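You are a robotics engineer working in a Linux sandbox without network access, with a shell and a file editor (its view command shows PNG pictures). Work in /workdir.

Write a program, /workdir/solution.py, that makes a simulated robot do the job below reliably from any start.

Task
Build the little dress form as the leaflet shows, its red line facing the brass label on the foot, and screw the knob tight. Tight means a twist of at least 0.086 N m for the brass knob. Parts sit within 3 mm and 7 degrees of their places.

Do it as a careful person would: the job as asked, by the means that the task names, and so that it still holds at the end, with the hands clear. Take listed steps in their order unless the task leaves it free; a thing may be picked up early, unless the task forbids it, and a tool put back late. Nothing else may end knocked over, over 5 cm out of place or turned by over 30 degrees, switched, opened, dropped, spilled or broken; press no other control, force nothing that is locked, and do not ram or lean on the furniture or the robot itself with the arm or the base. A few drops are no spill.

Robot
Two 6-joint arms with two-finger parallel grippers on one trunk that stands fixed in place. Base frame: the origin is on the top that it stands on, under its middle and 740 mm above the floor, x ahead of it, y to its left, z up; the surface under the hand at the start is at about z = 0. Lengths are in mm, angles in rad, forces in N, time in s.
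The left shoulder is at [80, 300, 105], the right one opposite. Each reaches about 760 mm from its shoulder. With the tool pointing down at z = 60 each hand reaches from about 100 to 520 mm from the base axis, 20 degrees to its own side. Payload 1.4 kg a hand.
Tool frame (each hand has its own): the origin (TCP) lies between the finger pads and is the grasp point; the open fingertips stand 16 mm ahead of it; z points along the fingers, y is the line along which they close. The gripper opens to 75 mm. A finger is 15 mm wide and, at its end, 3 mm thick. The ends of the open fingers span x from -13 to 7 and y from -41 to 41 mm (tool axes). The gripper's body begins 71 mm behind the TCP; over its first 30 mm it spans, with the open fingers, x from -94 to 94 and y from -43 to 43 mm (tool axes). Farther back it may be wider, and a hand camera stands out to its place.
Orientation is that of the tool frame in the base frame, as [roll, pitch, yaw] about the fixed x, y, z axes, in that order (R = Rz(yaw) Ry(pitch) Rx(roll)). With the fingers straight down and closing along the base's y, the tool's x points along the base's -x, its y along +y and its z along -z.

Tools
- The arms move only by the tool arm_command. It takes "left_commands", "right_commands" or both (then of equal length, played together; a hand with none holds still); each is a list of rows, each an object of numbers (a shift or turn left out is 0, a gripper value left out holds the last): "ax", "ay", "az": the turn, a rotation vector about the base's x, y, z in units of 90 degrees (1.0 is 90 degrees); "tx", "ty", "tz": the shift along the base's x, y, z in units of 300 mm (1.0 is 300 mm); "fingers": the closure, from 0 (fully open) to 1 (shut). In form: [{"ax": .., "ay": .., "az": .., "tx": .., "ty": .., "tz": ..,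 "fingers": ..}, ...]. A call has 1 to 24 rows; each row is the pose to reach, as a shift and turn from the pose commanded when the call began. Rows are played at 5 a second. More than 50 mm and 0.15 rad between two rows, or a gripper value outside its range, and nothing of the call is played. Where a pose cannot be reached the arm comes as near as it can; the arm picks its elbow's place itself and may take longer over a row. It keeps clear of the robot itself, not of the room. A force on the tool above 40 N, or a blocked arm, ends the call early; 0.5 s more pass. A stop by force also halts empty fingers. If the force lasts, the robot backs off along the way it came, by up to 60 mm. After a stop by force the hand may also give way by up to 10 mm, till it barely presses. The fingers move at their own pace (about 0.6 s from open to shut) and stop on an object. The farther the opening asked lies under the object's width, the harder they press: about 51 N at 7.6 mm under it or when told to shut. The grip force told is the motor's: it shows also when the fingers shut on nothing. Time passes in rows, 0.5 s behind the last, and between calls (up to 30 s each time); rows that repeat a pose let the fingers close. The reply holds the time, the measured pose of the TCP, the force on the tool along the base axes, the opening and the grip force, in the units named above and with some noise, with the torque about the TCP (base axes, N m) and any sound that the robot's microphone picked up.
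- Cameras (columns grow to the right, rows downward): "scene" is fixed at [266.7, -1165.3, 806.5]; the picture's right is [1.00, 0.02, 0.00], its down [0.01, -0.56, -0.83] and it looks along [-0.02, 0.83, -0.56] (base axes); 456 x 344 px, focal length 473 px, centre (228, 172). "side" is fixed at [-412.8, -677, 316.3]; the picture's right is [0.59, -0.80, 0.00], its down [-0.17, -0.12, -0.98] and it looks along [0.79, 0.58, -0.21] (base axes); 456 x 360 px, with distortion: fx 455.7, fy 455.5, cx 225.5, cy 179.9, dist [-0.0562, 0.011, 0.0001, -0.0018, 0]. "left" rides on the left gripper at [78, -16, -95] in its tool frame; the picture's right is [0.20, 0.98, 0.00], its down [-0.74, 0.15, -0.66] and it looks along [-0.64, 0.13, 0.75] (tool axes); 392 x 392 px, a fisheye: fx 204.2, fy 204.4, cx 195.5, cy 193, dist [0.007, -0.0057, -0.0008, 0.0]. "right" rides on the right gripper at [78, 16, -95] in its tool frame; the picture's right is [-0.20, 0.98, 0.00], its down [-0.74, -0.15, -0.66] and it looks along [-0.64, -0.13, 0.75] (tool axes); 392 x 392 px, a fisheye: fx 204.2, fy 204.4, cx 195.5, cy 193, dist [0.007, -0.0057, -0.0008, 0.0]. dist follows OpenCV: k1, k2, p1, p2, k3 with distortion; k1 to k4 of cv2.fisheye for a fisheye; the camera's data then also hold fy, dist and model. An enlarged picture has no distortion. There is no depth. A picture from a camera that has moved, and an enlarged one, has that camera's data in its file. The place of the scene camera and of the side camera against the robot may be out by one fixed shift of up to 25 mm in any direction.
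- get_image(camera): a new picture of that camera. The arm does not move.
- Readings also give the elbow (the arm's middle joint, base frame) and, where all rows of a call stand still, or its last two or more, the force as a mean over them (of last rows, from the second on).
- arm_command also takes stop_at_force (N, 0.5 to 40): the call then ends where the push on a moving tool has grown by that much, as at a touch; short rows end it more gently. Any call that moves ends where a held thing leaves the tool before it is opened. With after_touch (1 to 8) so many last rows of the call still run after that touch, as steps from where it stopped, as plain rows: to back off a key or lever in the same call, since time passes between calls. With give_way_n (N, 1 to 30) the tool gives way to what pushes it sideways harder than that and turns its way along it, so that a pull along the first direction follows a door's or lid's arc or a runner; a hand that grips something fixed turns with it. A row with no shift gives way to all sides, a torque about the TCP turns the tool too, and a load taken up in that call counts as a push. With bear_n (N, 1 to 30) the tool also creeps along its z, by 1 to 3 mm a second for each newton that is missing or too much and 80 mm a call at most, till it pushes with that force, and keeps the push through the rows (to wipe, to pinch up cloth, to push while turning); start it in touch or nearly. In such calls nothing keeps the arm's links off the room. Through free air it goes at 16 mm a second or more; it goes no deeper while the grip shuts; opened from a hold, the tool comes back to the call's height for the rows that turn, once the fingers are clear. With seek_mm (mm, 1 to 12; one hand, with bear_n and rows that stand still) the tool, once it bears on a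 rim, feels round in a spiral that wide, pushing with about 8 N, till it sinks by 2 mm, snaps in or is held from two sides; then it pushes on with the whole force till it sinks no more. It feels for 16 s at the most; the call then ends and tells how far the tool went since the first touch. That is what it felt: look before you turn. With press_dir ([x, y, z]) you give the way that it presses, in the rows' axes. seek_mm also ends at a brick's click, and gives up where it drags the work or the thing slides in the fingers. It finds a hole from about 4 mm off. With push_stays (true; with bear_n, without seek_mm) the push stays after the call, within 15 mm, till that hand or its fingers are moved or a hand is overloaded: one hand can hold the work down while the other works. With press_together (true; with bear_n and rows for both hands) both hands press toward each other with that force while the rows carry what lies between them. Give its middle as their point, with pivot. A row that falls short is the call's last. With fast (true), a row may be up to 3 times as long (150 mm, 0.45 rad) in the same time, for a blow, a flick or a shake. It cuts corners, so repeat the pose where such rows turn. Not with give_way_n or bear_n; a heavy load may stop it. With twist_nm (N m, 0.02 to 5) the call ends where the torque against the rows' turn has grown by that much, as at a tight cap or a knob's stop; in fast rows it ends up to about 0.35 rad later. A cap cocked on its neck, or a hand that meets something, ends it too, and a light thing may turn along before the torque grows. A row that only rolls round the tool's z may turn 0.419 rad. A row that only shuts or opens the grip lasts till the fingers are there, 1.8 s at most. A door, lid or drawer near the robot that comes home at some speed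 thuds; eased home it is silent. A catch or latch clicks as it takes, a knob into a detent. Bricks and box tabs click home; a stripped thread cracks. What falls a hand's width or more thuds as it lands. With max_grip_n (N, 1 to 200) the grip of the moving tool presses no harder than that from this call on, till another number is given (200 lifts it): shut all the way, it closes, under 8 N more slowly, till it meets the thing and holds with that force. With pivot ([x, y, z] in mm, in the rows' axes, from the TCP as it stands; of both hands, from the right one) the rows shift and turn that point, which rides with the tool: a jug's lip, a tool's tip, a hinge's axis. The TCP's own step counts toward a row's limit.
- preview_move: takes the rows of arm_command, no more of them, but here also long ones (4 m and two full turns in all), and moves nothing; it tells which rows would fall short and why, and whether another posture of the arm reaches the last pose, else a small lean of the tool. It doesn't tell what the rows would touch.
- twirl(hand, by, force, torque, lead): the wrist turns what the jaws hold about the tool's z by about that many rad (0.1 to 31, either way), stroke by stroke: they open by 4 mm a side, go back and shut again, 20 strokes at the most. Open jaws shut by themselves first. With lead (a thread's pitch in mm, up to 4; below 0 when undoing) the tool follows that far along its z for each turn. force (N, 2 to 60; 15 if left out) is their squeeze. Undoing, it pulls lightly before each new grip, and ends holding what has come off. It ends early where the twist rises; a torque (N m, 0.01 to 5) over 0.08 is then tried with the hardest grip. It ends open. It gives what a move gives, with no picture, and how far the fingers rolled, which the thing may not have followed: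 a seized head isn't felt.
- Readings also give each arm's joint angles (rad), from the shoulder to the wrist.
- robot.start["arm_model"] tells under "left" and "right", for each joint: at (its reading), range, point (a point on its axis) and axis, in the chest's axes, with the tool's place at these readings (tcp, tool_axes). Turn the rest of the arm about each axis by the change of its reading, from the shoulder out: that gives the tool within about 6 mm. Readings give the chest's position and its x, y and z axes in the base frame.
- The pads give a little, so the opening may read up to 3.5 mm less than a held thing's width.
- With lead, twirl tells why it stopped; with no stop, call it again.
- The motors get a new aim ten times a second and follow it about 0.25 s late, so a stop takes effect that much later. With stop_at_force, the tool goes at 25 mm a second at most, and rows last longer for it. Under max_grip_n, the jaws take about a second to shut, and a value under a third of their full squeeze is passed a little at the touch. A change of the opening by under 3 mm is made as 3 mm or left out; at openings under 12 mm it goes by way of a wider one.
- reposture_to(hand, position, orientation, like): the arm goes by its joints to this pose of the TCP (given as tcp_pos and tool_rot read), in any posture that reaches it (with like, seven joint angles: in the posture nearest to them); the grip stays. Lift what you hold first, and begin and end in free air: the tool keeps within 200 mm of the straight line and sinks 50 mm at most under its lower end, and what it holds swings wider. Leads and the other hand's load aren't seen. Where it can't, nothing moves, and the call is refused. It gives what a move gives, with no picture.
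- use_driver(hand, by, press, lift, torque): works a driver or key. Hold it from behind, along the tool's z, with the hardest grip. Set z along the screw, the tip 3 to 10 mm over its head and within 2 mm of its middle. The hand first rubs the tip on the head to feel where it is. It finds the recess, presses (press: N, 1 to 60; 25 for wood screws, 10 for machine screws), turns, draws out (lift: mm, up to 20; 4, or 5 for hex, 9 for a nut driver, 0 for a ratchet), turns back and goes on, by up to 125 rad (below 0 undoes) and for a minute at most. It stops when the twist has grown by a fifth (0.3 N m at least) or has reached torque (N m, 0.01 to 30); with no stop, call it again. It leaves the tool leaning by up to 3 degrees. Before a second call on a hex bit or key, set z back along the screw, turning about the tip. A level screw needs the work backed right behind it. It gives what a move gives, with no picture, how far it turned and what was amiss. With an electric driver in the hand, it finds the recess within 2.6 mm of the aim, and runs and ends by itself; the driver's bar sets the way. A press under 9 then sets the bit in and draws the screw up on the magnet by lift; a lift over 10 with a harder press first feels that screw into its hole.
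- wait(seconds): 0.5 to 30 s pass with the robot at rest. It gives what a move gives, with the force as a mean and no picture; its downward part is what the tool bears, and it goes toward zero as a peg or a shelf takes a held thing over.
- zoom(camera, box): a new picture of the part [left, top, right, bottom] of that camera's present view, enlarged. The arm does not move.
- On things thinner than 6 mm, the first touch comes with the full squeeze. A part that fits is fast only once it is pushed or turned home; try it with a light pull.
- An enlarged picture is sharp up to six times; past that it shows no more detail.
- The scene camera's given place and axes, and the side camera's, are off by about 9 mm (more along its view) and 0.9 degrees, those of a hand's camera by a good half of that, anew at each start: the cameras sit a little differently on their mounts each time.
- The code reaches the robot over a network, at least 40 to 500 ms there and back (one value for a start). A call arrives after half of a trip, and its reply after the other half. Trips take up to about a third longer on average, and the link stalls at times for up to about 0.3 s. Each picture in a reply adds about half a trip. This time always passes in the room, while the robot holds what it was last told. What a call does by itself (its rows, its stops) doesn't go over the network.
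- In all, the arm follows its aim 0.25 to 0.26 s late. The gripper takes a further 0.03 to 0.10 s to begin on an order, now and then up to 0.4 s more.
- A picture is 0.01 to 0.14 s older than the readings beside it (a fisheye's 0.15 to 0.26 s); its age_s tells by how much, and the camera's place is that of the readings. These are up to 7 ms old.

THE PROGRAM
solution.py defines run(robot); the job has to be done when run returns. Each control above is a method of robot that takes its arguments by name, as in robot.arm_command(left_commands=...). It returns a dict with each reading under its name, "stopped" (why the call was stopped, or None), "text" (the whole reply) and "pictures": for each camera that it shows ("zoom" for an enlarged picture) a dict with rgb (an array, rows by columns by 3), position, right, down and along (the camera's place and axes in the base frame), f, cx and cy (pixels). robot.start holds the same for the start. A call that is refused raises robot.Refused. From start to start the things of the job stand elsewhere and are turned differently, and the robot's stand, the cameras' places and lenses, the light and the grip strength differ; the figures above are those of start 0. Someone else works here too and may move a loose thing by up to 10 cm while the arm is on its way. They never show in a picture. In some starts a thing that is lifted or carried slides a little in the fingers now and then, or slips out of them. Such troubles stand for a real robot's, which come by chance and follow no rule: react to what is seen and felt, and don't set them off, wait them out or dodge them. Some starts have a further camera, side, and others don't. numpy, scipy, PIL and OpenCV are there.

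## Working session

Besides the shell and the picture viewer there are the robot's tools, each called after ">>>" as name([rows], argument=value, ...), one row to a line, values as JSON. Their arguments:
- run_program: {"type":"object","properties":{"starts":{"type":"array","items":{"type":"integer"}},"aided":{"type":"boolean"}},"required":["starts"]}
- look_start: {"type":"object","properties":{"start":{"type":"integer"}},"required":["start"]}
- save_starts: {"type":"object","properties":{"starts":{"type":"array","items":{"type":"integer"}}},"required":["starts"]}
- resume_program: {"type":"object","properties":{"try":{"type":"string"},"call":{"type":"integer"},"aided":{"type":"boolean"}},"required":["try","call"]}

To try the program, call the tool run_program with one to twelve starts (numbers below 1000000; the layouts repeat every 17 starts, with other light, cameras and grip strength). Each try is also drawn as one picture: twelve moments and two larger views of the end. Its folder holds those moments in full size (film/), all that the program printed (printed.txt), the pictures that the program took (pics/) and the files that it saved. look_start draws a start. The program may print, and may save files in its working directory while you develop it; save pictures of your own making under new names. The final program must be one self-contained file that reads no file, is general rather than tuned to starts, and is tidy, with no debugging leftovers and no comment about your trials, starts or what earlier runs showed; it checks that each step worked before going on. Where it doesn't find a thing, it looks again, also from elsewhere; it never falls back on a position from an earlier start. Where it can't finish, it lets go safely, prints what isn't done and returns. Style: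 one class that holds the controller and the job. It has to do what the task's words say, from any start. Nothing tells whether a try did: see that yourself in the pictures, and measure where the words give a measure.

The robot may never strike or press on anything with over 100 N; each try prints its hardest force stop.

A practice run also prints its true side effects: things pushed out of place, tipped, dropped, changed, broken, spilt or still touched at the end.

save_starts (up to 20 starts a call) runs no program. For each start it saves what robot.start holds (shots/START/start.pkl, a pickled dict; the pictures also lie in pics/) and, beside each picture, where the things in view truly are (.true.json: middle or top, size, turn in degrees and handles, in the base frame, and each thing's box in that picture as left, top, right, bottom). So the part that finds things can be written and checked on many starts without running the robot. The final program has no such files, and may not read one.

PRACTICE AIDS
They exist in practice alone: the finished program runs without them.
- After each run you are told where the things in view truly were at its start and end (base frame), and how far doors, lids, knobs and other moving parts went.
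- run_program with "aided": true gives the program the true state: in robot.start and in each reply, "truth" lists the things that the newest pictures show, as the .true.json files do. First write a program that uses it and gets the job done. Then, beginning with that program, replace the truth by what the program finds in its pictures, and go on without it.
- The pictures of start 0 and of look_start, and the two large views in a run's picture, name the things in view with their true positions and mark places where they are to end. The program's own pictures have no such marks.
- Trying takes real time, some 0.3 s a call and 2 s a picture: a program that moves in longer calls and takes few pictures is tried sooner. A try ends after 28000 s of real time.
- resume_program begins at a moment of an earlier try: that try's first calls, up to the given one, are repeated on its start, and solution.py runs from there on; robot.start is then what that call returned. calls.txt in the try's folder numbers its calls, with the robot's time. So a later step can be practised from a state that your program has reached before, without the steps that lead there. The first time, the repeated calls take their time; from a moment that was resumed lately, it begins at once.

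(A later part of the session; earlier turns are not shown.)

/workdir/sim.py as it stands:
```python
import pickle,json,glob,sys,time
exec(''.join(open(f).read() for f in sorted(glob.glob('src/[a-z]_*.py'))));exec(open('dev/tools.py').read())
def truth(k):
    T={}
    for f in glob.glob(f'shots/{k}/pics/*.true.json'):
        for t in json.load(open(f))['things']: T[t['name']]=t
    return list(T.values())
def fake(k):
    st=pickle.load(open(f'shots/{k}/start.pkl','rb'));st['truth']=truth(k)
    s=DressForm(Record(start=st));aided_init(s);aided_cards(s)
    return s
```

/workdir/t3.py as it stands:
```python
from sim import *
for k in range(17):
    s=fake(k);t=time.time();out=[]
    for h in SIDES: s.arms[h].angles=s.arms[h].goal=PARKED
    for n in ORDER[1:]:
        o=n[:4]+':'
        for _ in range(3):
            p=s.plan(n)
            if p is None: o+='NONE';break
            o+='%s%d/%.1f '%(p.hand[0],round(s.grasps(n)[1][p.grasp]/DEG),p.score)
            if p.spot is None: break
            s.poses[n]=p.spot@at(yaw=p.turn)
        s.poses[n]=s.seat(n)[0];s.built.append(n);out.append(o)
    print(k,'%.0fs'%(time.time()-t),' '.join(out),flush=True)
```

```bash
cd /workdir; cat src/b_math.py src/c_shape.py
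```

```text
# ---------------------------------------------------------------- poses and kinematics

def unit(v):
    return v / (np.linalg.norm(v, axis=-1, keepdims=True) + 1e-12)


def skew(v):
    return np.cross(np.eye(3), v[..., None, :])


def pose(step):
    """The pose for (..., 6) values: a shift and a rotation vector."""
    step = np.asarray(step, float)
    angle = np.linalg.norm(step[..., 3:], axis=-1)[..., None, None]
    k = skew(unit(step[..., 3:]))
    result = np.zeros(step.shape[:-1] + (4, 4))
    result[..., :3, :3] = np.eye(3) + np.sin(angle) * k + (1 - np.cos(angle)) * k @ k
    result[..., :3, 3] = step[..., :3]
    result[..., 3, 3] = 1
    return result


def step_of(frame):
    """The reverse of pose()."""
    turn = Rotation.from_matrix(frame[..., :3, :3].reshape(-1, 3, 3)).as_rotvec()
    return np.concatenate([frame[..., :3, 3], turn.reshape(frame.shape[:-2] + (3,))], -1)


def at(x=0.0, y=0.0, z=0.0, roll=0.0, pitch=0.0, yaw=0.0):
    """A pose from a shift and a rotation vector, whose parts may be arrays."""
    return pose(np.stack(np.broadcast_arrays(x, y, z, roll, pitch, yaw), -1))


inverse = np.linalg.inv


def carry(frame, points):
    return points @ np.swapaxes(frame[..., :3, :3], -1, -2) + frame[..., None, :3, 3]


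def adjoint(frame):
    rot = frame[:3, :3]
    return np.block([[rot, skew(frame[:3, 3]) @ rot], [np.zeros((3, 3)), rot]])


def yaw_of(frame):
    return np.arctan2(frame[..., 1, 0], frame[..., 0, 0])


def tilt_of(frame):
    return np.arccos(np.clip(frame[..., 2, 2], -1, 1))


def wrapped(angle):
    return (angle + np.pi) % (2 * np.pi) - np.pi


def pointing(yaw, tilt):
    """The tool with its jaws level, pointing down and tilted toward the direction yaw."""
    return at(yaw=yaw) @ at(pitch=np.pi - tilt)


def link_frames(hand, angles):
    """How each of the six links is moved from its zero posture, and lastly the tool's pose."""
    side = SIDES[hand]
    points, axes = JOINT_POINTS * [1, side, 1], JOINT_AXES * [side, 1, side]
    turns = (angles - JOINT_ZERO)[..., None] * axes
    frames = pose(np.concatenate([points + 0 * turns, turns], -1)) @ at(*-points.T)
    for i in range(1, 6):
        frames[..., i, :, :] = frames[..., i - 1, :, :] @ frames[..., i, :, :]
    return np.concatenate([frames, frames[..., 5:, :, :] @ at(*TOOL_POINT * [1, side, 1], pitch=np.pi)], -3)


def tool_at(hand, angles):
    return link_frames(hand, angles)[..., 6, :, :]


def angles_for(hand, tool):
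    """Joint angles for tool poses; nan where the arm is too short."""
    side = SIDES[hand]
    rot = tool[..., :3, :3] * [-1, 1, -1]
    wrist = tool[..., :3, 3] + rot @ [44, 0, 166.3] - [60, 300 * side, 105]
    bearing = np.arctan2(wrist[..., 1], wrist[..., 0])
    rot = at(yaw=-bearing)[..., :3, :3] @ rot
    pitch = np.arctan2(rot[..., 0, 2], rot[..., 2, 2])
    out = np.hypot(wrist[..., 0], wrist[..., 1]) - 20 + 74 * np.sin(pitch)
    up = wrist[..., 2] + 74 * np.cos(pitch)
    upper, fore = 264, np.hypot(245, 60)
    cosine = (out ** 2 + up ** 2 - upper ** 2 - fore ** 2) / (2 * upper * fore)
    bend = np.arccos(np.where(abs(cosine) < 1, cosine, np.nan))
    shoulder = np.arctan2(out, up) - np.arctan2(fore * np.sin(bend), upper + fore * np.cos(bend))
    elbow = bend + np.arctan2(60, 245)
    return np.stack([-side * bearing, shoulder, elbow, wrapped(pitch + np.pi - shoulder - elbow),
                     np.pi / 2 - side * np.arcsin(np.clip(rot[..., 1, 2], -1, 1)),
                     side * np.arctan2(rot[..., 1, 0], rot[..., 1, 1])], -1)


def room_in_joints(angles):
    """How far the joints are from their ends, and the elbow from being stretched."""
    room = np.minimum(angles - JOINT_LOW, JOINT_HIGH - angles).min(-1)
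    return np.nan_to_num(np.minimum(room, 0.3 * (angles[..., 2] - 0.3)), nan=-9)


def bent_by(errors, angles):
    """What offsets and gravity add to the joint angles."""
    pitch = np.cumsum(angles[..., 1:4], -1)
    reach = np.stack([264 * np.sin(pitch[..., 0]), 252 * np.sin(pitch[..., 1] - 0.24), 130 * np.sin(pitch[..., 2])], -1)
    sag = errors[..., SAG] * np.cumsum(reach[..., ::-1], -1)[..., ::-1]
    return errors[..., OFFSETS] + sag @ np.eye(6)[1:4]


def stand_of(hand, errors):
    foot = at(*JOINT_POINTS[0] * [1, SIDES[hand], 1])
    return foot @ pose(errors[..., STAND]) @ inverse(foot)


def true_tool(hand, angles, errors):
    return stand_of(hand, errors) @ tool_at(hand, angles + bent_by(errors, angles)) @ pose(errors[..., WOBBLE])


def true_mount(hand, errors):
    return pose(CAMERA_MOUNT[hand]) @ pose(errors[..., MOUNT])


def arm_balls(hand, angles, gap, load=()):
    """The balls that fill an arm and its load: their middles and radii, from the base outward."""
    mirror = [1, SIDES[hand], 1, 1]
    finger = np.array(FINGER_BALLS) + [0, gap / 2, 0, 0]
    groups = [np.array(balls) * mirror for balls in LINK_BALLS]
    groups.append(np.vstack([np.array(HAND_BALLS) * mirror, finger, finger * [1, -1, 1, 1], *load]))
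    frames = link_frames(hand, angles)
    return (np.concatenate([carry(frames[..., i, :, :], balls[:, :3]) for i, balls in zip((0, 1, 2, 3, 4, 6), groups)], -2),
            np.concatenate(groups)[:, 3])


def ball_gaps(first, first_radii, second, second_radii):
    """The least distance between two sets of balls."""
    square = ((first ** 2).sum(-1)[..., None] + (second ** 2).sum(-1)[..., None, :]
              - 2 * first @ np.swapaxes(second, -1, -2))
    return (np.sqrt(square.clip(0)) - first_radii[:, None] - second_radii).min((-2, -1))


# ---------------------------------------------------------------- shape models

def oval(power=2.0, count=40):
    """Unit outline of a superellipse; its last and first points lie either side of the front."""
    t = (np.arange(count) + 0.5) * 2 * np.pi / count - np.pi / 2
    c = np.c_[np.cos(t), np.sin(t)]
    return c / ((np.abs(c) ** power).sum(1) ** (1 / power))[:, None]


def oblong(bevel_x=1e-3, bevel_y=1e-3):
    """Unit outline of a rectangle with cut corners."""
    x, y = 1 - bevel_x, 1 - bevel_y
    return np.array([[x, -1], [1, -y], [1, y], [x, 1], [-x, 1], [-1, y], [-1, -y], [-x, -1]])


def loft(rings, paints, outline, creases=(), stripe=None):
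    """A nearly convex solid through the rings, with one paint for each band from bottom to top."""
    rings = np.array([list(r) + [r[1], 0, 0][len(r) - 2:] for r in rings], float)
    ends = rings[[0, -1]] * [1, 1e-3, 1e-3, 1, 1]
    z, a, b, y, x = np.vstack([ends[0], rings, ends[1]]).T[:, :, None]
    grid = np.stack([x + a * outline[:, 0], y + b * outline[:, 1], z + 0 * outline[:, 0]], -1)
    rows, count = grid.shape[:2]
    paints = [paints] * (rows - 1) if isinstance(paints, str) else paints
    paint = np.repeat([[PAINT[p]] for p in paints], count, axis=1)
    if stripe:
        grid[1:stripe + 1, [0, -1], 0] = 2, -2
        paint[1:stripe, -1] = PAINT['red']
    after = np.roll(grid, -1, 1)
    normals = np.cross(after[:-1] - grid[1:], after[1:] - grid[:-1]).reshape(-1, 3)
    index = np.arange(rows * count).reshape(rows, count)
    around = np.stack([index[1:-1], np.roll(index, -1, 1)[1:-1], index[:-2], index[1:-1]], -1).reshape(-1, 4)
    upward = np.stack([index[:-1], index[1:], np.roll(index, 1, 1)[:-1], index[:-1]], -1).reshape(-1, 4)
    edges = np.vstack([around, upward])
    points, paint = grid.reshape(-1, 3), paint.ravel()
    marked = paint[edges[:, 2]] != paint[edges[:, 3]]
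    marked[:len(around)] |= np.isin(around[:, 0] // count - 1, creases)
    planes = ConvexHull(points).equations
    middle = (points.min(0) + points.max(0)) / 2
    return Record(points=points, normals=unit(normals), areas=np.linalg.norm(normals, axis=1) / 2, paints=paint,
                  centres=((grid[:-1] + grid[1:] + after[:-1] + after[1:]) / 4).reshape(-1, 3),
                  ends=edges[:, :2], faces=edges[:, 2:], marked=marked, middle=middle,
                  half=points.max(0) - middle,
                  planes=planes[np.unique(np.round(planes * [12, 12, 12, 1]), axis=0, return_index=True)[1]],
                  radius=np.linalg.norm(points - middle, axis=1).max())


def part_shapes():
    """The solids that make up each part."""
    def tenon(z):
        return loft([(z, 10.95, 5.95), (z + 8.5, 10.95, 5.95), (z + 9.05, 10.35, 5.35)], 'wood', oblong(0.06, 0.1))

    def bored(hole, rings, paint, crease=True):
        return loft([(0, hole)] + rings + [(rings[-1][0], hole)], ['hole'] + [paint] * (len(rings) + 1) + ['hole'],
                    oval(2, 32), [len(rings)] if crease else [])

    shapes = {name: [loft(rings, ['cream'] * 3 + [paint] * 2, oval(2.39), stripe=4), tenon(rings[-1][0])]
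              for name, (paint, rings) in SECTIONS.items()}
    shapes['foot'] = [loft([(0.3, 59.7), (15.5, 59.7), (16.4, 58.7), (19.5, 54.3)], 'iron', oval(2, 64)),
                      loft([(19.5, 4.82), (82.4, 4.82), (83, 4.2)], 'steel', oblong(0.1, 0.1)),
                      loft([(20.5, 22.4, 5.83, -41.65), (20.6, 22.4, 5.83, -41.65)], 'label', oblong())]
    shapes['ring'] = [bored(7.3, [(0, 24), (3.8, 26.85), (12.4, 27), (18, 23.1)], 'felt')]
    shapes['sleeve'] = [loft([(0, 15.95), (4.9, 15.95), (8, 13.55)], 'brown', oval(2, 32)),
                        loft([(8, 13.55), (14, 15.9), (19, 16), (24, 15.4), (28, 13.55)], 'brown', oval(2, 32)),
                        loft([(28, 13.55), (30.9, 15.95), (36, 16), (36, 7.35)], ['brown'] * 4 + ['hole'],
                             oval(2, 32), [2])]
    shapes['plate'] = [loft([(0, 39.95, 26.95), (13, 39.95, 26.95)], 'brown', oval(2.39), [1]), tenon(13)]
    shapes['shoulder'] = [loft(SHOULDER, 'cream', oval(2.38), stripe=6),
                          loft([(31, 2.76), (69.9, 2.76), (70.5, 2.16)], 'steel', oval(2, 12))]
    shapes['neck'] = [bored(3.3, [(0, 14.85), (6, 13.8), (12, 13.2), (18, 13.1)], 'cream')]
    shapes['disc'] = [bored(3.25, [(0, 15.15), (8.5, 15.5), (9.9, 14.4)], 'brown', False)]
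    shapes['knob'] = [loft([(0, 3.15), (0, 10.8), (15.5, 10.8), (16.8, 9.5)], ['hole'] + ['brass'] * 4, oval(2, 24)),
                      loft([(16.8, 2.9), (20.3, 7.1), (23, 7.2), (28, 2)], 'brass', oval(2, 16))]
    return shapes


def distance_to(solid, points):
    """Roughly how far points (in its own frame) are from a solid."""
    offset, radius = np.abs(points - solid.middle), solid.half[:2].min()
    aside = np.linalg.norm((offset[..., :2] - solid.half[:2] + radius).clip(0), axis=-1) - radius
    above = offset[..., 2] - solid.half[2]
    return np.hypot(aside.clip(0), above.clip(0)) + np.maximum(aside, above).clip(max=0)


def filling(solid):
    """Balls that fill a solid."""
    lines = [np.linspace(-h, h, int(h / 9) + 1 + (h > 2)) for h in (solid.half - 8).clip(0)]
    points = solid.middle + np.stack(np.meshgrid(*lines), -1).reshape(-1, 3)
    return np.c_[points, np.full(len(points), 9)]


def hides(solid, eye, points, grow=-0.35):
    """Which of the points lie behind the solid, seen from the eye (all in its own frame)."""
    ray = points - eye
    t = np.clip(ray @ (solid.middle - eye) / (ray * ray).sum(1), 0, 1)
    near = np.linalg.norm(eye + t[:, None] * ray - solid.middle, axis=1) < solid.radius + max(grow, 0)
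    hidden = np.zeros(len(points), bool)
    if near.any():
        slope = ray[near] @ solid.planes[:, :3].T
        cut = (grow - solid.planes[:, 3] - solid.planes[:, :3] @ eye) / np.where(slope == 0, 1e-9, slope)
        hidden[near] = np.where(slope < 0, cut, 0).max(1) < np.where(slope >= 0, cut, 1).min(1).clip(max=1)
    return hidden


def edge_samples(solid, eye, spacing):
    """Points on the outline and the marked lines as seen from the eye, about `spacing` rad apart."""
    facing = (solid.normals * unit(eye - solid.centres)).sum(1)[solid.faces]
    rim = (facing[:, 0] > 0) != (facing[:, 1] > 0)
    chosen = np.flatnonzero(rim | (solid.marked & (facing.min(1) > 0.12)))
    a, b = solid.points[solid.ends[chosen, 0]], solid.points[solid.ends[chosen, 1]]
    run = np.r_[0, np.cumsum(np.linalg.norm(unit(a - eye) - unit(b - eye), axis=1))]
    stops = np.arange(spacing / 2, run[-1], spacing)
    k = np.searchsorted(run, stops) - 1
    share = ((stops - run[k]) / (run[k + 1] - run[k]))[:, None]
    edge = chosen[k]
    faces = np.where((facing[edge, 0] > 0)[:, None], solid.faces[edge], solid.faces[edge, ::-1])
    along = unit(b - a)[k]
    across = solid.centres[faces[:, 1]] - solid.centres[faces[:, 0]]
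    across -= along * (across * along).sum(1, keepdims=True)
    return dict(point=a[k] + share * (b - a)[k], along=along,
                outward=unit(np.where(rim[edge, None], solid.normals[faces].sum(1), across)),
                inner=solid.paints[faces[:, 0]], outer=np.where(rim[edge], -1, solid.paints[faces[:, 1]]))


# ---------------------------------------------------------------- pictures

def log_colour(rgb):
    return np.log(cv2.GaussianBlur(rgb.astype(np.float32), (0, 0), 0.6) + 8) @ OPPONENT.T


def as_picture(data, table):
    """A hand camera's picture with its lens, and its colours against the table's."""
    return Record(rgb=data['rgb'], colour=(log_colour(data['rgb']) - table).astype(np.float32),
                  focal=np.array([data['f'], data.get('fy', data['f'])]),
                  centre=np.array([data['cx'], data['cy']]) - 0.5, size=np.array(data['rgb'].shape[1::-1]),
                  lens=[*data['dist'][::-1], 1] if data.get('model') == 'fisheye' else None)


def project(picture, points):
    """Pixels of points given in the camera's frame."""
    if picture.lens is None:
        return points[..., :2] / np.maximum(points[..., 2:], 1) * picture.focal + picture.centre
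    r = np.linalg.norm(points[..., :2], axis=-1, keepdims=True) + 1e-9
    t = np.arctan2(r, points[..., 2:])
    return points[..., :2] * t * np.polyval(picture.lens, t * t) / r * picture.focal + picture.centre


def rays(picture, pixels):
    xy = (pixels - picture.centre) / picture.focal
    if picture.lens is None:
        return unit(np.c_[xy, np.ones(len(xy))])
    r = t = np.linalg.norm(xy, axis=1) + 1e-9
    for _ in range(4):
        t = r / np.polyval(picture.lens, t * t)
    return np.c_[xy * (np.sin(t) / r)[:, None], np.cos(t)]


def shows(picture, pixels, border=3):
    inside = ((pixels > border) & (pixels < picture.size - 1 - border)).all(-1)
    if picture.lens is not None:
        inside &= np.linalg.norm(pixels - picture.centre, axis=-1) < FISHEYE_RIM - border
    return inside


def sample(image, pixels):
    flat = pixels.reshape(len(pixels), -1, 2).astype(np.float32)
    found = cv2.remap(image, flat, None, cv2.INTER_LINEAR, borderMode=cv2.BORDER_REPLICATE)
    return found.reshape(pixels.shape[:-1] + image.shape[2:])


def misfit(colour, paint):
    """Squared distance of (n, m, 3) colours from one paint, or from n paints."""
    d = (colour - PAINT_MEAN[paint][..., None, :]) @ np.swapaxes(PAINT_WHITEN[paint], -1, -2)
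    return (d * d).sum(-1)


def likeness(colour, paint):
    return 1 / (1 + (misfit(colour, paint) / 9) ** 3)


def find_edges(picture, edges, reach):
    """The likeliest edges along each normal: their offsets in pixels and their scores."""
    gap = 3 if picture.lens is None else 2
    steps = np.arange(-reach - gap - 1, reach + gap + 2)
    side = edges.normal[:, None, ::-1] * [1, -1]
    line = edges.pixel[:, None] + steps[:, None] * edges.normal[:, None]
    colour = sum(sample(picture.colour, line + s * side) for s in (-1.2, 0, 1.2)) / 3
    first = likeness(colour, edges.inner)
    second = np.where((edges.outer < 0)[:, None], 1 - 0.7 * first, likeness(colour, edges.outer))
    light = np.exp(colour[..., :1] * 0.5)
    tone = np.concatenate([light * 2, colour[..., 1:] * light * [1.2, 1.6]], -1)
    slope = np.linalg.norm(tone[:, 2:] - tone[:, :-2], axis=-1)[:, gap - 1:1 - gap]
    left, mid, right = slope[:, :-2], slope[:, 1:-1], slope[:, 2:]
    score = (mid > left) * (mid >= right) * mid ** 2 / (mid ** 2 + 0.08 ** 2) * (mid > 0.03)
    score *= first[:, 1:-2 * gap - 1] * second[:, 2 * gap + 1:-1] * shows(picture, line[:, gap + 1:-gap - 1], gap + 1)
    offset = steps[gap + 1:-gap - 1] + 0.5 * (left - right) / np.minimum(left - 2 * mid + right, -1e-6)
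    best = np.argsort(-score, axis=1)[:, :4]
    return np.take_along_axis(offset, best, 1), np.take_along_axis(score, best, 1)
```

```bash
cd /workdir; cat src/d_core.py
```

```text
def finger_shape():
    """The finger on the tool's +y side, with its pad at y = 0."""
    return loft([(z, a, b, b, x) for z, a, b, x in FINGER], 'black', oblong())


class DressForm:
    """Holds the robot's controller and does the job with it."""

    def __init__(self, robot):
        self.robot = robot
        self.reading = robot.start
        self.shapes = part_shapes()
        self.finger = finger_shape()
        self.random = np.random.default_rng(0)
        self.poses = {}  # in the base frame, or in the tool's frame while held
        self.holder = {}
        self.built = ['foot']
        self.cards = []  # (x of the front edge, lowest y, highest y) of what stands at the far side
        self.slots = {name: slice(54 + 6 * i, 60 + 6 * i) for i, name in enumerate(ORDER)}
        self.cov = np.zeros((54 + 6 * len(ORDER),) * 2)
        self.arms = {}
        for i, hand in enumerate(SIDES):
            angles = self.read_angles(hand)
            self.arms[hand] = Record(errors=ARM_MEAN.copy(), slot=slice(27 * i, 27 * i + 27), angles=angles,
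                                     goal=angles, aim=angles, heading=np.ones(6), table=None,
                                     lag=np.array([-JOINT_LAG, JOINT_LAG]))
            self.cov[self.arms[hand].slot, self.arms[hand].slot] = np.diag(ARM_SPREAD ** 2)
            # The readings are zeroed in the home posture: there the fingertips are where they are read.
            tool, jacobian = self.tool(hand)
            miss = (tool_at(hand, angles) - tool)[:3, 3] @ tool[:3, :3]
            self.update(jacobian[:3], np.eye(3), miss)

    # ------------------------------------------------------------ the belief

    def tool(self, hand, camera=False):
        """Where a tool (or its camera) truly is, and how that depends on the filter's state."""
        arm = self.arms[hand]
        nudges = ARM_SPREAD * 1e-3
        errors = arm.errors + np.vstack([0 * nudges, np.diag(nudges)])
        frames = true_tool(hand, arm.angles - JOINT_PLAY * arm.heading, errors)
        if camera:
            frames = frames @ true_mount(hand, errors)
        jacobian = np.zeros((6, len(self.cov)))
        jacobian[:, arm.slot] = step_of(inverse(frames[0]) @ frames[1:]).T / nudges
        return frames[0], jacobian

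    def part(self, name):
        """Where a part is in the base frame, and how that depends on the filter's state."""
        own = np.eye(len(self.cov))[self.slots[name]]
        if name not in self.holder:
            return self.poses[name], own
        tool, jacobian = self.tool(self.holder[name])
        return tool @ self.poses[name], own + adjoint(inverse(self.poses[name])) @ jacobian

    def update(self, jacobian, information, pull):
        """A Kalman step for a measurement in information form."""
        cross = self.cov @ jacobian.T
        gain = cross @ inverse(np.eye(len(pull)) + information @ jacobian @ cross)
        change = gain @ pull
        self.cov -= gain @ information @ cross.T
        self.cov = (self.cov + self.cov.T) / 2
        for arm in self.arms.values():
            arm.errors += change[arm.slot]
        for name in self.poses:
            self.poses[name] = self.poses[name] @ pose(change[self.slots[name]])

    def believe(self, name, frame, spread, jacobian=None):
        """Sets a part's pose anew; with a jacobian it shares the errors of what it was derived from."""
        slot = self.slots[name]
        jacobian = np.zeros((6, len(self.cov))) if jacobian is None else jacobian
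        rows = jacobian @ self.cov
        self.cov[slot], self.cov[:, slot] = rows, rows.T
        self.cov[slot, slot] = rows @ jacobian.T + np.diag(np.square(spread))
        self.poses[name] = frame

    def doubt(self, name, spread):
        self.cov[self.slots[name], self.slots[name]] += np.diag(np.square(spread))

    def angles_to(self, hand, tool):
        """The readings at which the tool truly has these poses."""
        errors = self.arms[hand].errors
        angles = angles_for(hand, inverse(stand_of(hand, errors)) @ tool @ inverse(pose(errors[WOBBLE])))
        return angles - bent_by(errors, angles - bent_by(errors, angles))

    # ------------------------------------------------------------ moving

    def read_angles(self, hand):
        tool = at(*self.reading[hand + '_tcp_pos'])
        tool[:3, :3] = Rotation.from_euler('xyz', self.reading[hand + '_tool_rot']).as_matrix()
        joints = np.array(self.reading[hand + '_joint angles'])[[0, 1, 3, 4, 5, 6]]
        return joints + np.nan_to_num(angles_for(hand, tool) - joints).clip(-0.005, 0.005) / 2

    def gap(self, hand):
        return self.reading[hand + '_finger_gap']

    def take_reading(self, reply):
        self.reading = reply
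        for hand, arm in self.arms.items():
            angles = self.read_angles(hand)
            moved = np.abs(angles - arm.angles).max()
            arm.angles = angles
            if moved > 0:
                keep = 0.8 * np.exp(-moved / 0.3)
                index = np.arange(len(self.cov))[arm.slot][WOBBLE]
                arm.errors[WOBBLE] *= keep
                self.cov[index] *= keep
                self.cov[:, index] *= keep
                self.cov[index, index] += (1 - keep ** 2) * ARM_SPREAD[WOBBLE] ** 2

    def send(self, hand, aims, fingers=None, **options):
        """Plays joint aims as rows, one each; returns whether they all were reached."""
        arm = self.arms[hand]
        for first in range(0, len(aims), 21):
            start, frames = tool_at(hand, arm.aim), tool_at(hand, np.array(aims[first:first + 21]))
            steps = np.c_[(frames - start)[:, :3, 3] / 300, step_of(frames @ inverse(start))[:, 3:] / (90 * DEG)]
            rows = [dict(zip(('tx', 'ty', 'tz', 'ax', 'ay', 'az'), step.tolist())) for step in steps]
            if fingers is not None:
                for row in rows:
                    row['fingers'] = float(fingers)
            self.take_reading(self.robot.arm_command(**{hand + '_commands': rows}, **options))
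            arm.aim = aims[first + len(rows) - 1]
            if self.reading['stopped'] or 'out of reach' in self.reading['text']:
                self.regain(hand)
                return False
        return True

    def regain(self, hand):
        """Makes the arm's command known again, as it is lost when a call ends early."""
        arm = self.arms[hand]
        arm.aim = arm.goal = arm.angles.clip(JOINT_LOW + 0.01, JOINT_HIGH - 0.01)
        tool = tool_at(hand, arm.aim)
        try:
            self.take_reading(self.robot.reposture_to(
                hand=hand, position=tool[:3, 3].tolist(), like=np.insert(arm.aim, 2, 0).tolist(),
                orientation=Rotation.from_matrix(tool[:3, :3]).as_euler('xyz').tolist()))
        except self.robot.Refused:
            pass

    def follow(self, hand, path, pace=40.0, rest=1, learn=True, **options):
        """Moves through joint angles at `pace` mm a row, aiming ahead of each joint by its friction."""
        arm = self.arms[hand]
        begin, aims = arm.goal, [arm.aim]
        for goal in self.between(hand, [arm.goal, *path], pace)[1:]:
            arm.heading = np.where((arm.goal - goal) * arm.heading > 0.0015, -arm.heading, arm.heading)
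            arm.goal = np.where((goal - arm.goal) * arm.heading > 0, goal, arm.goal)
            aim = arm.goal + np.where(arm.heading > 0, arm.lag[1], arm.lag[0])
            aims.append(aim.clip(JOINT_LOW + 0.005, JOINT_HIGH - 0.005))
        aims = self.between(hand, aims, 47)[1:]
        if not self.send(hand, aims + aims[-1:] * rest, **options):
            return False
        if learn:
            miss = (arm.goal - arm.angles).clip(-0.01, 0.01) * (np.abs(arm.goal - begin) > 0.004)
            arm.lag[(arm.heading > 0).astype(int), range(6)] += 0.6 * miss
        return True

    @staticmethod
    def between(hand, path, pace):
        """The path with enough joint angles put in for steps of at most `pace` mm."""
        dense = [path[0]]
        for a, b in zip(path, path[1:]):
            frames = tool_at(hand, np.linspace(a, b, 9))
            steps = step_of(inverse(frames[:-1]) @ frames[1:])
            length = 8 * np.linalg.norm(steps.reshape(-1, 2, 3) * [[1], [330]], axis=2).max()
            dense += list(np.linspace(a, b, int(length / pace) + 2)[1:])
        return dense

    def line_to(self, hand, tool):
        """Joint angles along the straight way from where the tool is meant to be to that pose."""
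        start = true_tool(hand, self.arms[hand].goal, self.arms[hand].errors)
        step = step_of(inverse(start) @ tool)
        count = int(max(np.linalg.norm(step[:3]) / 15, np.linalg.norm(step[3:]) / 0.08)) + 1
        return self.angles_to(hand, start @ pose(np.linspace(0 * step, step, count + 1)[1:]))

    def set_jaws(self, hand, gap, force=200):
        rows = 3 if force > 100 else 7
        return self.send(hand, [self.arms[hand].aim] * rows, np.clip(1 - gap / OPEN_GAP, 0, 1), max_grip_n=force)

    # ------------------------------------------------------------ looking

    def picture(self, hand, points=None):
        """A picture from a hand's camera: all of its view, or enlarged around points in the base frame."""
        arm = self.arms[hand]
        if points is None:
            data = self.robot.get_image(camera=hand)['pictures'][hand]
        else:
            pixels = project(arm.lens, carry(inverse(self.tool(hand, True)[0]), points))
            low, high = pixels.min(0).clip(0, arm.lens.size), pixels.max(0).clip(0, arm.lens.size)
            half = np.clip((high - low).max() / 2 + 5, 33, 130)
            middle = ((low + high) / 2).clip(half, arm.lens.size - half)
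            data = self.robot.zoom(camera=hand, box=[*(middle - half).tolist(), *(middle + half).tolist()])
            data = data['pictures']['zoom']
        return as_picture(data, arm.table)

    def blockers(self, hand, skip=None):
        """The solids that may hide things from a camera, each with its pose in the camera's frame."""
        back = inverse(self.tool(hand, True)[0])
        jaws = back @ self.tool(hand)[0]
        found = [(self.finger, jaws @ at(y=s * self.gap(hand) / 2) @ np.diag([1, s, 1, 1]), 1.5) for s in (1, -1)]
        for name in self.poses:
            if name != skip:
                frame = back @ self.part(name)[0]
                found += [(solid, frame, 0.3) for solid in self.shapes[name]]
        return [(solid, inverse(frame), grow) for solid, frame, grow in found]

    @staticmethod
    def unblocked(points, blockers):
        free = points[:, 2] > 15
        for solid, back, grow in blockers:
            free &= ~hides(solid, back[:3, 3], carry(back, points), grow)
        return free

    def edges(self, name, frame, picture, blockers, count):
        """About `count` samples of a part's visible edges, for its pose in the camera's frame."""
        eye, solids = inverse(frame)[:3, 3], self.shapes[name]
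        size = max(solid.radius for solid in solids) / np.linalg.norm(eye)
        spacing = max(9 * size / count, 1.5 / picture.focal[0])
        found = []
        for solid in solids:
            samples = edge_samples(solid, eye, spacing)
            free = np.ones(len(samples['point']), bool)
            for other in solids:
                if other is not solid:
                    free &= ~hides(other, eye, samples['point'])
            found.append({key: value[free] for key, value in samples.items()})
        found = {key: np.concatenate([f[key] for f in found]) for key in found[0]}
        seen = carry(frame, found['point'])
        free = self.unblocked(seen, blockers) & shows(picture, project(picture, seen), 5)
        if free.sum() < 12:
            return None
        edges = Record(**{key: value[free] for key, value in found.items()}, share=free.mean())
        edges.pixel = project(picture, seen[free])
        slopes = np.stack([project(picture, seen[free] + 0.01 * axis) - edges.pixel for axis in frame[:3, :3].T], -1)
        normal = unit((slopes @ edges.along[..., None])[..., 0])[:, ::-1] * [1, -1]
        gradient = (normal[:, None] @ slopes)[:, 0] * 100
        sign = np.where((gradient * edges.outward).sum(1) < 0, -1, 1)[:, None]
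        edges.normal = normal * sign
        edges.jacobian = np.c_[gradient, np.cross(edges.point, gradient)] * sign
        return edges

    def search(self, name, frame, cov, picture, blockers, tries=600):
        """The likeliest change of a part's pose by its colours alone, with its score from 0 to 1."""
        edges = self.edges(name, frame, picture, blockers, 70)
        if edges is None:
            return np.zeros(6), 0.0
        size = np.ptp(edges.pixel, axis=0).max()
        values, vectors = np.linalg.eigh(cov)
        root = vectors * np.sqrt(values.clip(0))
        mean, scatter = np.zeros(6), 1.3 * np.eye(6)
        for width in (0.09, 0.05, 0.03):
            draws = mean + self.random.normal(size=(tries, 6)) @ scatter
            draws[0] = mean
            pixels = project(picture, carry(frame @ pose(draws @ root.T), edges.point)).swapaxes(0, 1)
            step = max(1.3, width * size) * edges.normal[:, None]
            inside, outside = sample(picture.colour, pixels - step), sample(picture.colour, pixels + step)
            beyond = np.where((edges.outer < 0)[:, None], 1 - likeness(outside, edges.inner),
                              likeness(outside, edges.outer))
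            scores = (likeness(inside, edges.inner) * (0.3 + 0.7 * beyond)).mean(0)
            best = np.argsort(0.002 * (draws ** 2).sum(1) - scores)[:max(8, tries // 30)]
            mean = draws[best[0]]
            scatter = np.linalg.cholesky(np.cov(draws[best].T) * 0.7 + 1e-6 * np.eye(6)).T
        return root @ mean, scores[best[0]]

    def match(self, name, frame, cov, picture, blockers, change):
        """Fits a part's edges to a picture, starting from a change of its pose."""
        scale = 1.0 if picture.lens is None else 0.6
        for reach, blur in ((9, 3.5), (5, 1.8), (4, 1.1)):
            edges = self.edges(name, frame @ pose(change), picture, blockers, 260)
            if edges is None:
                return None
            offsets, scores = find_edges(picture, edges, max(3, int(reach * scale)))
            blur, start, rows = max(0.8, blur * scale), change, np.arange(len(offsets))
            for _ in range(4):
                moved = edges.jacobian @ (change - start)
                weights = scores * np.exp(-0.5 * ((offsets - moved[:, None]) / blur) ** 2)
                best = weights.argmax(1)
                trust = weights[rows, best] / (weights.sum(1) + 0.08)
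                weighted = edges.jacobian.T * trust / (2 * blur ** 2)
                information = weighted @ edges.jacobian
                pull = weighted @ (offsets[rows, best] + edges.jacobian @ start)
                change = cov @ np.linalg.solve(np.eye(6) + information @ cov, pull)
        return Record(change=change, information=information, pull=pull, edges=edges, trust=trust,
                      quality=(trust > 0.4).mean(), share=edges.share)

    def in_view(self, name, hand):
        """A part's pose in a camera's frame, and how that depends on the filter's state."""
        (camera, of_camera), (part, of_part) = self.tool(hand, True), self.part(name)
        frame = inverse(camera) @ part
        return frame, of_part - adjoint(inverse(frame)) @ of_camera

    def measure(self, name, hand, picture, least=0.55):
        """Measures a part in a picture.  True if it is there, False if not, None if it is out of sight."""
        frame, jacobian = self.in_view(name, hand)
        cov, blockers = jacobian @ self.cov @ jacobian.T, self.blockers(hand, name)
        edges = self.edges(name, frame, picture, blockers, 70)
        if edges is None or edges.share < 0.25:
            return None
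        unsure = np.sqrt(np.median(((edges.jacobian @ cov) * edges.jacobian).sum(1)))
        starts = [np.zeros(6)] + ([self.search(name, frame, cov, picture, blockers)[0]] if unsure > 1.2 else [])
        fits = [fit for start in starts if (fit := self.match(name, frame, cov, picture, blockers, start))]
        self.fit = fit = max(fits, key=lambda f: f.quality, default=None)
        if fit is None or fit.quality < least:
            return False
        soften = inverse(np.eye(6) + fit.information * SHAPE_SPREAD ** 2)
        self.update(jacobian, soften @ fit.information, soften @ fit.pull)
        return True
```

```bash
cd /workdir; cat src/e_plan.py; cat dev/tools.py; cat dev/sim.py dev/t3.py; cat mk
```

```text
    # ------------------------------------------------------------ finding free ways

    @staticmethod
    def other(hand):
        return 'left' if hand == 'right' else 'right'

    def balls(self, hand, angles, gap=OPEN_GAP, loaded=True):
        """Where the balls of an arm, and of what it holds, truly are at these readings."""
        errors = self.arms[hand].errors
        load = [np.c_[carry(self.poses[name], balls[:, :3]), balls[:, 3]] for name, holder in self.holder.items()
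                if holder == hand and loaded for balls in map(filling, self.shapes[name])]
        middles, radii = arm_balls(hand, angles + bent_by(errors, angles), gap, load)
        return carry(stand_of(hand, errors), middles), radii

    def clearance(self, hand, angles, gap=OPEN_GAP, near=None, moved=None, partner=None):
        """How far an arm stays from everything, for (n, 6) readings.

        `near` lists parts that the fingers are about to work on: they may then come close to those and
        to the table.  `moved` is a part to leave out, and `partner` the other arm's posture.
        """
        other = self.other(hand)
        read, radii = arm_balls(hand, angles, gap)
        least = np.minimum(ball_gaps(read[:, 11:], radii[11:], BODY_BALLS[:, :3], BODY_BALLS[:, 3]),
                           ball_gaps(read[:, 16:], radii[16:], read[:, 2:6], radii[2:6]))
        middles, radii = self.balls(hand, angles, gap, near is None)
        middles, radii = middles[:, 4:], radii[4:]
        beside = self.balls(other, self.arms[other].angles if partner is None else partner)
        least = np.minimum(least, ball_gaps(middles, radii, *beside) - 8)
        allowed = np.zeros(len(radii))
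        if near is not None:
            allowed[-2 * len(FINGER_BALLS):] = 12
        gaps = middles[..., 2] + allowed
        for front, low, high in self.cards:
            ahead = np.maximum(0.94 * (front - middles[..., 0]) + 0.34 * middles[..., 2], middles[..., 2] - 275)
            aside = np.abs(middles[..., 1] - (low + high) / 2) - (high - low) / 2
            gaps = np.minimum(gaps, np.hypot(ahead.clip(0), aside.clip(0)))
        for name, frame in self.poses.items():
            if name == moved or name in self.holder:
                continue
            close = ((middles - frame[:3, 3]) ** 2).sum(-1) < 170 ** 2
            local = carry(inverse(frame), middles[close])
            distance = np.min([distance_to(solid, local) for solid in self.shapes[name]], 0)
            if near is not None and name in near:
                distance += np.broadcast_to(allowed, close.shape)[close]
            gaps[close] = np.minimum(gaps[close], distance)
        return np.minimum(least, (gaps - radii).min(-1))

    def route(self, hand, goal):
        """Joint angles that lead to the goal through free air, or None."""
        start, gap = self.arms[hand].goal, self.gap(hand)
        ends = self.clearance(hand, np.array([start, goal]), gap)

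        def free(a, b):
            """Whether the straight ways from the postures a to b are free; near the ends they may be tight."""
            way = a[..., None, :] + np.linspace(0, 1, 22)[:, None] * (b - a)[..., None, :]
            needed = np.minimum(16, np.min([end - 1.5 + 25 * np.linalg.norm(way - angles, axis=-1)
                                            for end, angles in zip(ends, (start, goal))], 0))
            return (self.clearance(hand, way.reshape(-1, 6), gap).reshape(needed.shape) > needed).all(-1)

        if free(start, goal):
            return [goal]
        for spread in (0.15, 0.3, 0.5, 0.8):
            share = self.random.choice([0, 0.2, 0.5, 0.8, 1], (90, 1))
            stops = start + share * (goal - start) + spread * (self.random.normal(size=(90, 6)) - [0, 0.7, 0.5, 0, 0, 0])
            stops = stops[room_in_joints(stops) > 0.03]
            stops = stops[self.clearance(hand, stops, gap) > 16]
            if not len(stops):
                continue
            first, last = stops[free(start, stops)], stops[free(stops, goal)]
            ways = sorted(([a, b, goal] for a in first for b in last),
                          key=lambda way: np.linalg.norm(np.diff([start] + way, axis=0), axis=1).sum())
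            for way in ways[:25]:
                if free(way[0], way[1]):
                    return way
        return None

    def travel(self, hand, goal):
        way = self.route(hand, goal) if room_in_joints(goal) > 0.01 else None
        return way is not None and self.follow(hand, way, rest=2)

    def glide(self, hand, tool, pace=15.0, **options):
        """Moves the tool straight to a pose nearby."""
        way = self.line_to(hand, tool)
        return room_in_joints(way).min() > 0.005 and self.follow(hand, way, pace, **options)

    def park(self, hand):
        return np.abs(self.arms[hand].goal - PARKED).max() < 0.01 or self.travel(hand, PARKED)

    def rate(self, hand, tools, lifts, **options):
        """From 0 to 1: how well an arm can take these tool poses, each raised by each of the lifts."""
        angles = self.angles_to(hand, at(z=lifts) @ tools[..., None, :, :])
        score = ((room_in_joints(angles).min(-1) - 0.04) / 0.16).clip(0, 1)
        for i in range(len(lifts)):
            able = score > 0
            if able.any():
                free = self.clearance(hand, angles[able][:, i], **options)
                score[able] = np.minimum(score[able], ((free - 3) / 9).clip(0, 1))
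        return score

    def viewpoint(self, hand, target, slopes, distances, prefer):
        """Readings from which the hand's camera has a free sight of a point, or None.

        `prefer` scores (n, 3) unit directions from the point toward the camera.
        """
        grid = np.meshgrid(np.arange(0, 360, 15) * DEG, slopes, distances, [-0.1, 0.15, 0.38], [-0.45, 0, 0.45])
        bearing, slope, distance, raised, aside = (g.ravel() for g in grid)
        toward = -pointing(bearing, 90 * DEG - slope)[:, :3, 2]
        tools = pointing(bearing + aside, 90 * DEG - slope - raised)
        eyes = target + toward * distance[:, None]
        tools[:, :3, 3] = eyes - tools[:, :3, :3] @ CAMERA_MOUNT[hand][:3]
        angles = self.angles_to(hand, tools)
        score = (prefer(toward) - distance / 500 - 0.2 * np.abs(aside) - 0.2 * np.abs(raised - 0.15)
                 - 0.04 * np.abs(np.nan_to_num(angles) - self.arms[hand].goal).max(1))
        able = np.flatnonzero(room_in_joints(angles) > 0.06)
        middles, radii = self.balls(self.other(hand), self.arms[self.other(hand)].angles, loaded=False)
        line = eyes[able, None] + np.linspace(0, 0.85, 12)[:, None] * (target - eyes[able, None])
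        sight = ball_gaps(line, np.linspace(0, 22, 12), middles[:-2 * len(FINGER_BALLS)], radii[:-2 * len(FINGER_BALLS)])
        able = able[sight > 0]
        able = able[np.argsort(-score[able])[:600]]
        able = able[self.clearance(hand, angles[able]) > 25] if len(able) else able
        return angles[able[0]] if len(able) else None

    # ------------------------------------------------------------ choosing grasps

    @staticmethod
    def grasps(name):
        """The tool's poses in a part's frame from which it may be gripped, with their tilts."""
        tilts = np.arange(0, 111 if name in ROUND else 56, 5) * DEG
        yaw, tilt = (g.ravel() for g in np.meshgrid([0] if name in ROUND + ('plate',) else [0, np.pi], tilts))
        return at(y=GRIP[name][1], z=GRIP[name][0]) @ pointing(yaw, tilt) @ at(z=-9), tilt

    @staticmethod
    def spins(name, frame):
        """The turns about its own axis that leave a part the same, and the jaws level."""
        if name not in ROUND:
            return np.array([0, np.pi] if name == 'plate' else [0])
        if tilt_of(frame) > 0.5:
            return np.array([np.arctan2(-frame[2, 1], -frame[2, 0])])
        return np.arange(0, 360, 15) * DEG

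    @staticmethod
    def opening(name):
        return min(OPEN_GAP, GRIP[name][2] + 24)

    def seat(self, name):
        """Where a part belongs, with the height of its peg's tip above that."""
        peg = PEG[name]
        height = sum(HEIGHT[n] for n in ORDER[ORDER.index(peg):ORDER.index(name)])
        return self.poses[peg] @ at(z=height), PEG_TIP[peg] - height

    def rate_grasps(self, hand, name, frames, on_stack=False):
        """For each of (n, 4, 4) places of a part and each grasp: the score and the best spin."""
        spins = self.spins(name, frames[0])
        tools = frames[:, None, None] @ at(yaw=spins)[:, None] @ self.grasps(name)[0]
        if on_stack:
            lifts, near = [0, self.seat(name)[1] + 22], self.built[-2:] + [PEG[name]]
        else:
            lifts, near = [0, HOVER / 2, HOVER], []
        score = self.rate(hand, tools, lifts, gap=self.opening(name), near=near, moved=name, partner=PARKED)
        twist = np.nan_to_num(np.abs(self.angles_to(hand, tools)[..., 4:] - JOINT_ZERO[4:]).sum(-1))
        score *= 1 - 0.05 * twist
        return score.max(1), spins[score.argmax(1)]

    def free_spots(self, name):
        """Places on the table where a part may be set down, the roomiest first."""
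        spots = np.stack(np.meshgrid(np.arange(210, 451, 30), np.arange(-450, 451, 30), 15), -1).reshape(-1, 3)
        room = np.min([distance_to(self.shapes[n][0], carry(inverse(frame), spots)) for n, frame in self.poses.items()
                       if n != name and n not in self.holder], 0)
        room = np.minimum(room, 90 - np.abs(spots[:, 1]) / 30)
        chosen = []
        for i in np.argsort(-room):
            if room[i] > 58 and all(np.linalg.norm(spots[i] - spot) > 75 for spot in chosen):
                chosen.append(spots[i])
        return np.array(chosen).reshape(-1, 3)

    def plan(self, name):
        """The best next carry of a part: onto the stack, or to a spot from where that is possible."""
        frame, tilts = self.poses[name], self.grasps(name)[1]
        liking = 1 - 0.15 * np.abs(tilts - 30 * DEG)
        take = {hand: self.rate_grasps(hand, name, frame[None]) for hand in SIDES}
        give = {hand: self.rate_grasps(hand, name, self.seat(name)[0][None], True) for hand in SIDES}
        plans = []
        for hand in SIDES:
            score = np.minimum(take[hand][0][0], give[hand][0][0]) * liking
            k = score.argmax()
            plans.append(Record(score=score[k], hand=hand, grasp=k, spin=take[hand][1][0, k], spot=None,
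                                turn=give[hand][1][0, k]))
        spots = self.free_spots(name)[:12]
        if max(plan.score for plan in plans) < 0.5 and len(spots):
            lying = tilt_of(frame) > 0.5
            yaws = np.arange(0, 360, 30) * DEG if lying or name not in ROUND else np.zeros(1)
            resting = at(z=frame[2, 3]) @ at(pitch=90 * DEG) if lying else np.eye(4)
            places = (at(spots[:, :1], spots[:, 1:2], yaw=yaws) @ resting).reshape(-1, 4, 4)
            there = {hand: self.rate_grasps(hand, name, places) for hand in SIDES}
            onward = np.max([np.minimum(there[hand][0], give[hand][0]) * liking for hand in SIDES], (0, 2))
            for hand in SIDES:
                first = np.minimum(take[hand][0], there[hand][0])
                score = 0.6 * np.minimum(first, onward[:, None]) + 0.02 * (first > 0) * (first + onward[:, None])
                score[onward == 0] = 0
                i, k = np.unravel_index(score.argmax(), score.shape)
                plans.append(Record(score=score[i, k], hand=hand, grasp=k, spin=take[hand][1][0, k],
                                    spot=places[i], turn=there[hand][1][i, k]))
        best = max(plans, key=lambda plan: plan.score)
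        return best if best.score > 0 else None

import pickle
np.set_printoptions(precision=2, suppress=True, linewidth=200)
LONG={'iron foot':'foot','felt ring':'ring','turned sleeve':'sleeve','oval plate':'plate','neck disc':'disc','brass knob':'knob'}
def short(n): return LONG.get(n,n.split()[0])
def truth_pose(t):
    T=at(*t['centre'],yaw=t['yaw']*DEG)
    if t['name']=='brass knob': return T@at(yaw=-90*DEG)@at(roll=90*DEG)@at(z=-14)
    T[2,3]=0;return T
def save(name,rgb): cv2.imwrite(name+'.png',rgb[...,::-1])
def drawn(pic,fits,scale=2):
    im=cv2.resize(pic.rgb,None,fx=scale,fy=scale,interpolation=cv2.INTER_CUBIC)
    for f in fits:
        if f is None: continue
        for u,w in zip(f.edges.pixel,f.trust):
            cv2.circle(im,tuple(np.round(((u+.5)*scale-.5)*16).astype(int).tolist()),14,(0,255,0) if w>.4 else (255,0,255),-1,cv2.LINE_AA,4)
    return im
def aided_init(s):
    for t in s.robot.start['truth']:
        n=short(t['name'])
        if n in ORDER: s.believe(n,truth_pose(t),[1.5,1.5,.05,.001,.001,.02] if n!='knob' else [1.5,.05,1.5,.001,.1,.001])
    for h,arm in s.arms.items():
        d=s.robot.start['pictures'][h];arm.table=np.median(log_colour(d['rgb'])[30:150,60:330].reshape(-1,3),0);arm.lens=as_picture(d,arm.table)
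def look_all(s,h,tag=None):
    pic=s.picture(h);F=[];out=[]
    for n in sorted(s.poses,key=lambda n:np.linalg.norm(s.in_view(n,h)[0][:3,3])/max(x.radius for x in s.shapes[n])):
        s.fit=None;r=s.measure(n,h,pic)
        if r is not None: F.append(s.fit);out.append('%s%s %.2f'%('' if r else '!',n,s.fit.quality if s.fit else -1))
    if tag: save(tag,drawn(pic,F));print(tag,' '.join(out))
    return pic
def goto(s,h,T,**k):
    q=s.angles_to(h,T)
    if room_in_joints(q)<.02: print('unreachable',h,T[:3,3],q);return False
    return s.follow(h,[q],**k)
def line(s,h,T,**k):
    q=s.line_to(h,T)
    if room_in_joints(q).min()<.02: print('unreachable line',h,T[:3,3],q[-1]);return False
    return s.follow(h,q,**k)
def calib(s):
    for h in SIDES:
        s.regain(h);g=SIDES[h];look_all(s,h)
        for i,(p,yaw,tilt) in enumerate([((330,300,230),0,25),((350,150,220),-50,30),((350,380,220),40,30),((300,120,200),-20,15),((380,280,200),-80,45),((300,330,250),0,30)]):
            goto(s,h,at(p[0],p[1]*g,p[2])@pointing(yaw*DEG*g,tilt*DEG));look_all(s,h)
def box(s,n,pad=6):
    P=np.vstack([x.points for x in s.shapes[n]]);lo,hi=P.min(0)-pad,P.max(0)+pad
    return carry(s.part(n)[0],np.array([[x,y,z] for x in(lo[0],hi[0]) for y in(lo[1],hi[1]) for z in(lo[2],hi[2])]))
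def hold(s,h,n,spread=(1,1,1,.02,.02,.03)):
    tool,jt=s.tool(h);part,jp=s.part(n);rel=inverse(tool)@part
    s.believe(n,rel,spread,jp-adjoint(inverse(rel))@jt);s.holder[n]=h
def letgo(s,n,spread=(1,1,1,.01,.01,.03)):
    part,jp=s.part(n);s.believe(n,part,spread,jp);del s.holder[n]
def aided_cards(s):
    for t in s.robot.start['truth']:
        if t['size'][0]>200:
            w=t['size'][0]/2
            for a in np.linspace(-w,w,5)[:-1]:
                P=carry(at(*t['centre'],yaw=t['yaw']*DEG),np.array([[a,-t['size'][1]/2,0],[a+w/2,-t['size'][1]/2,0]]));s.cards.append((P[:,0].min(),P[:,1].min(),P[:,1].max()))
#!/bin/bash
cat src/[a-z]_*.py "$@" > solution.pycat: dev/sim.py: No such file or directory
cat: dev/t3.py: No such file or directory
```

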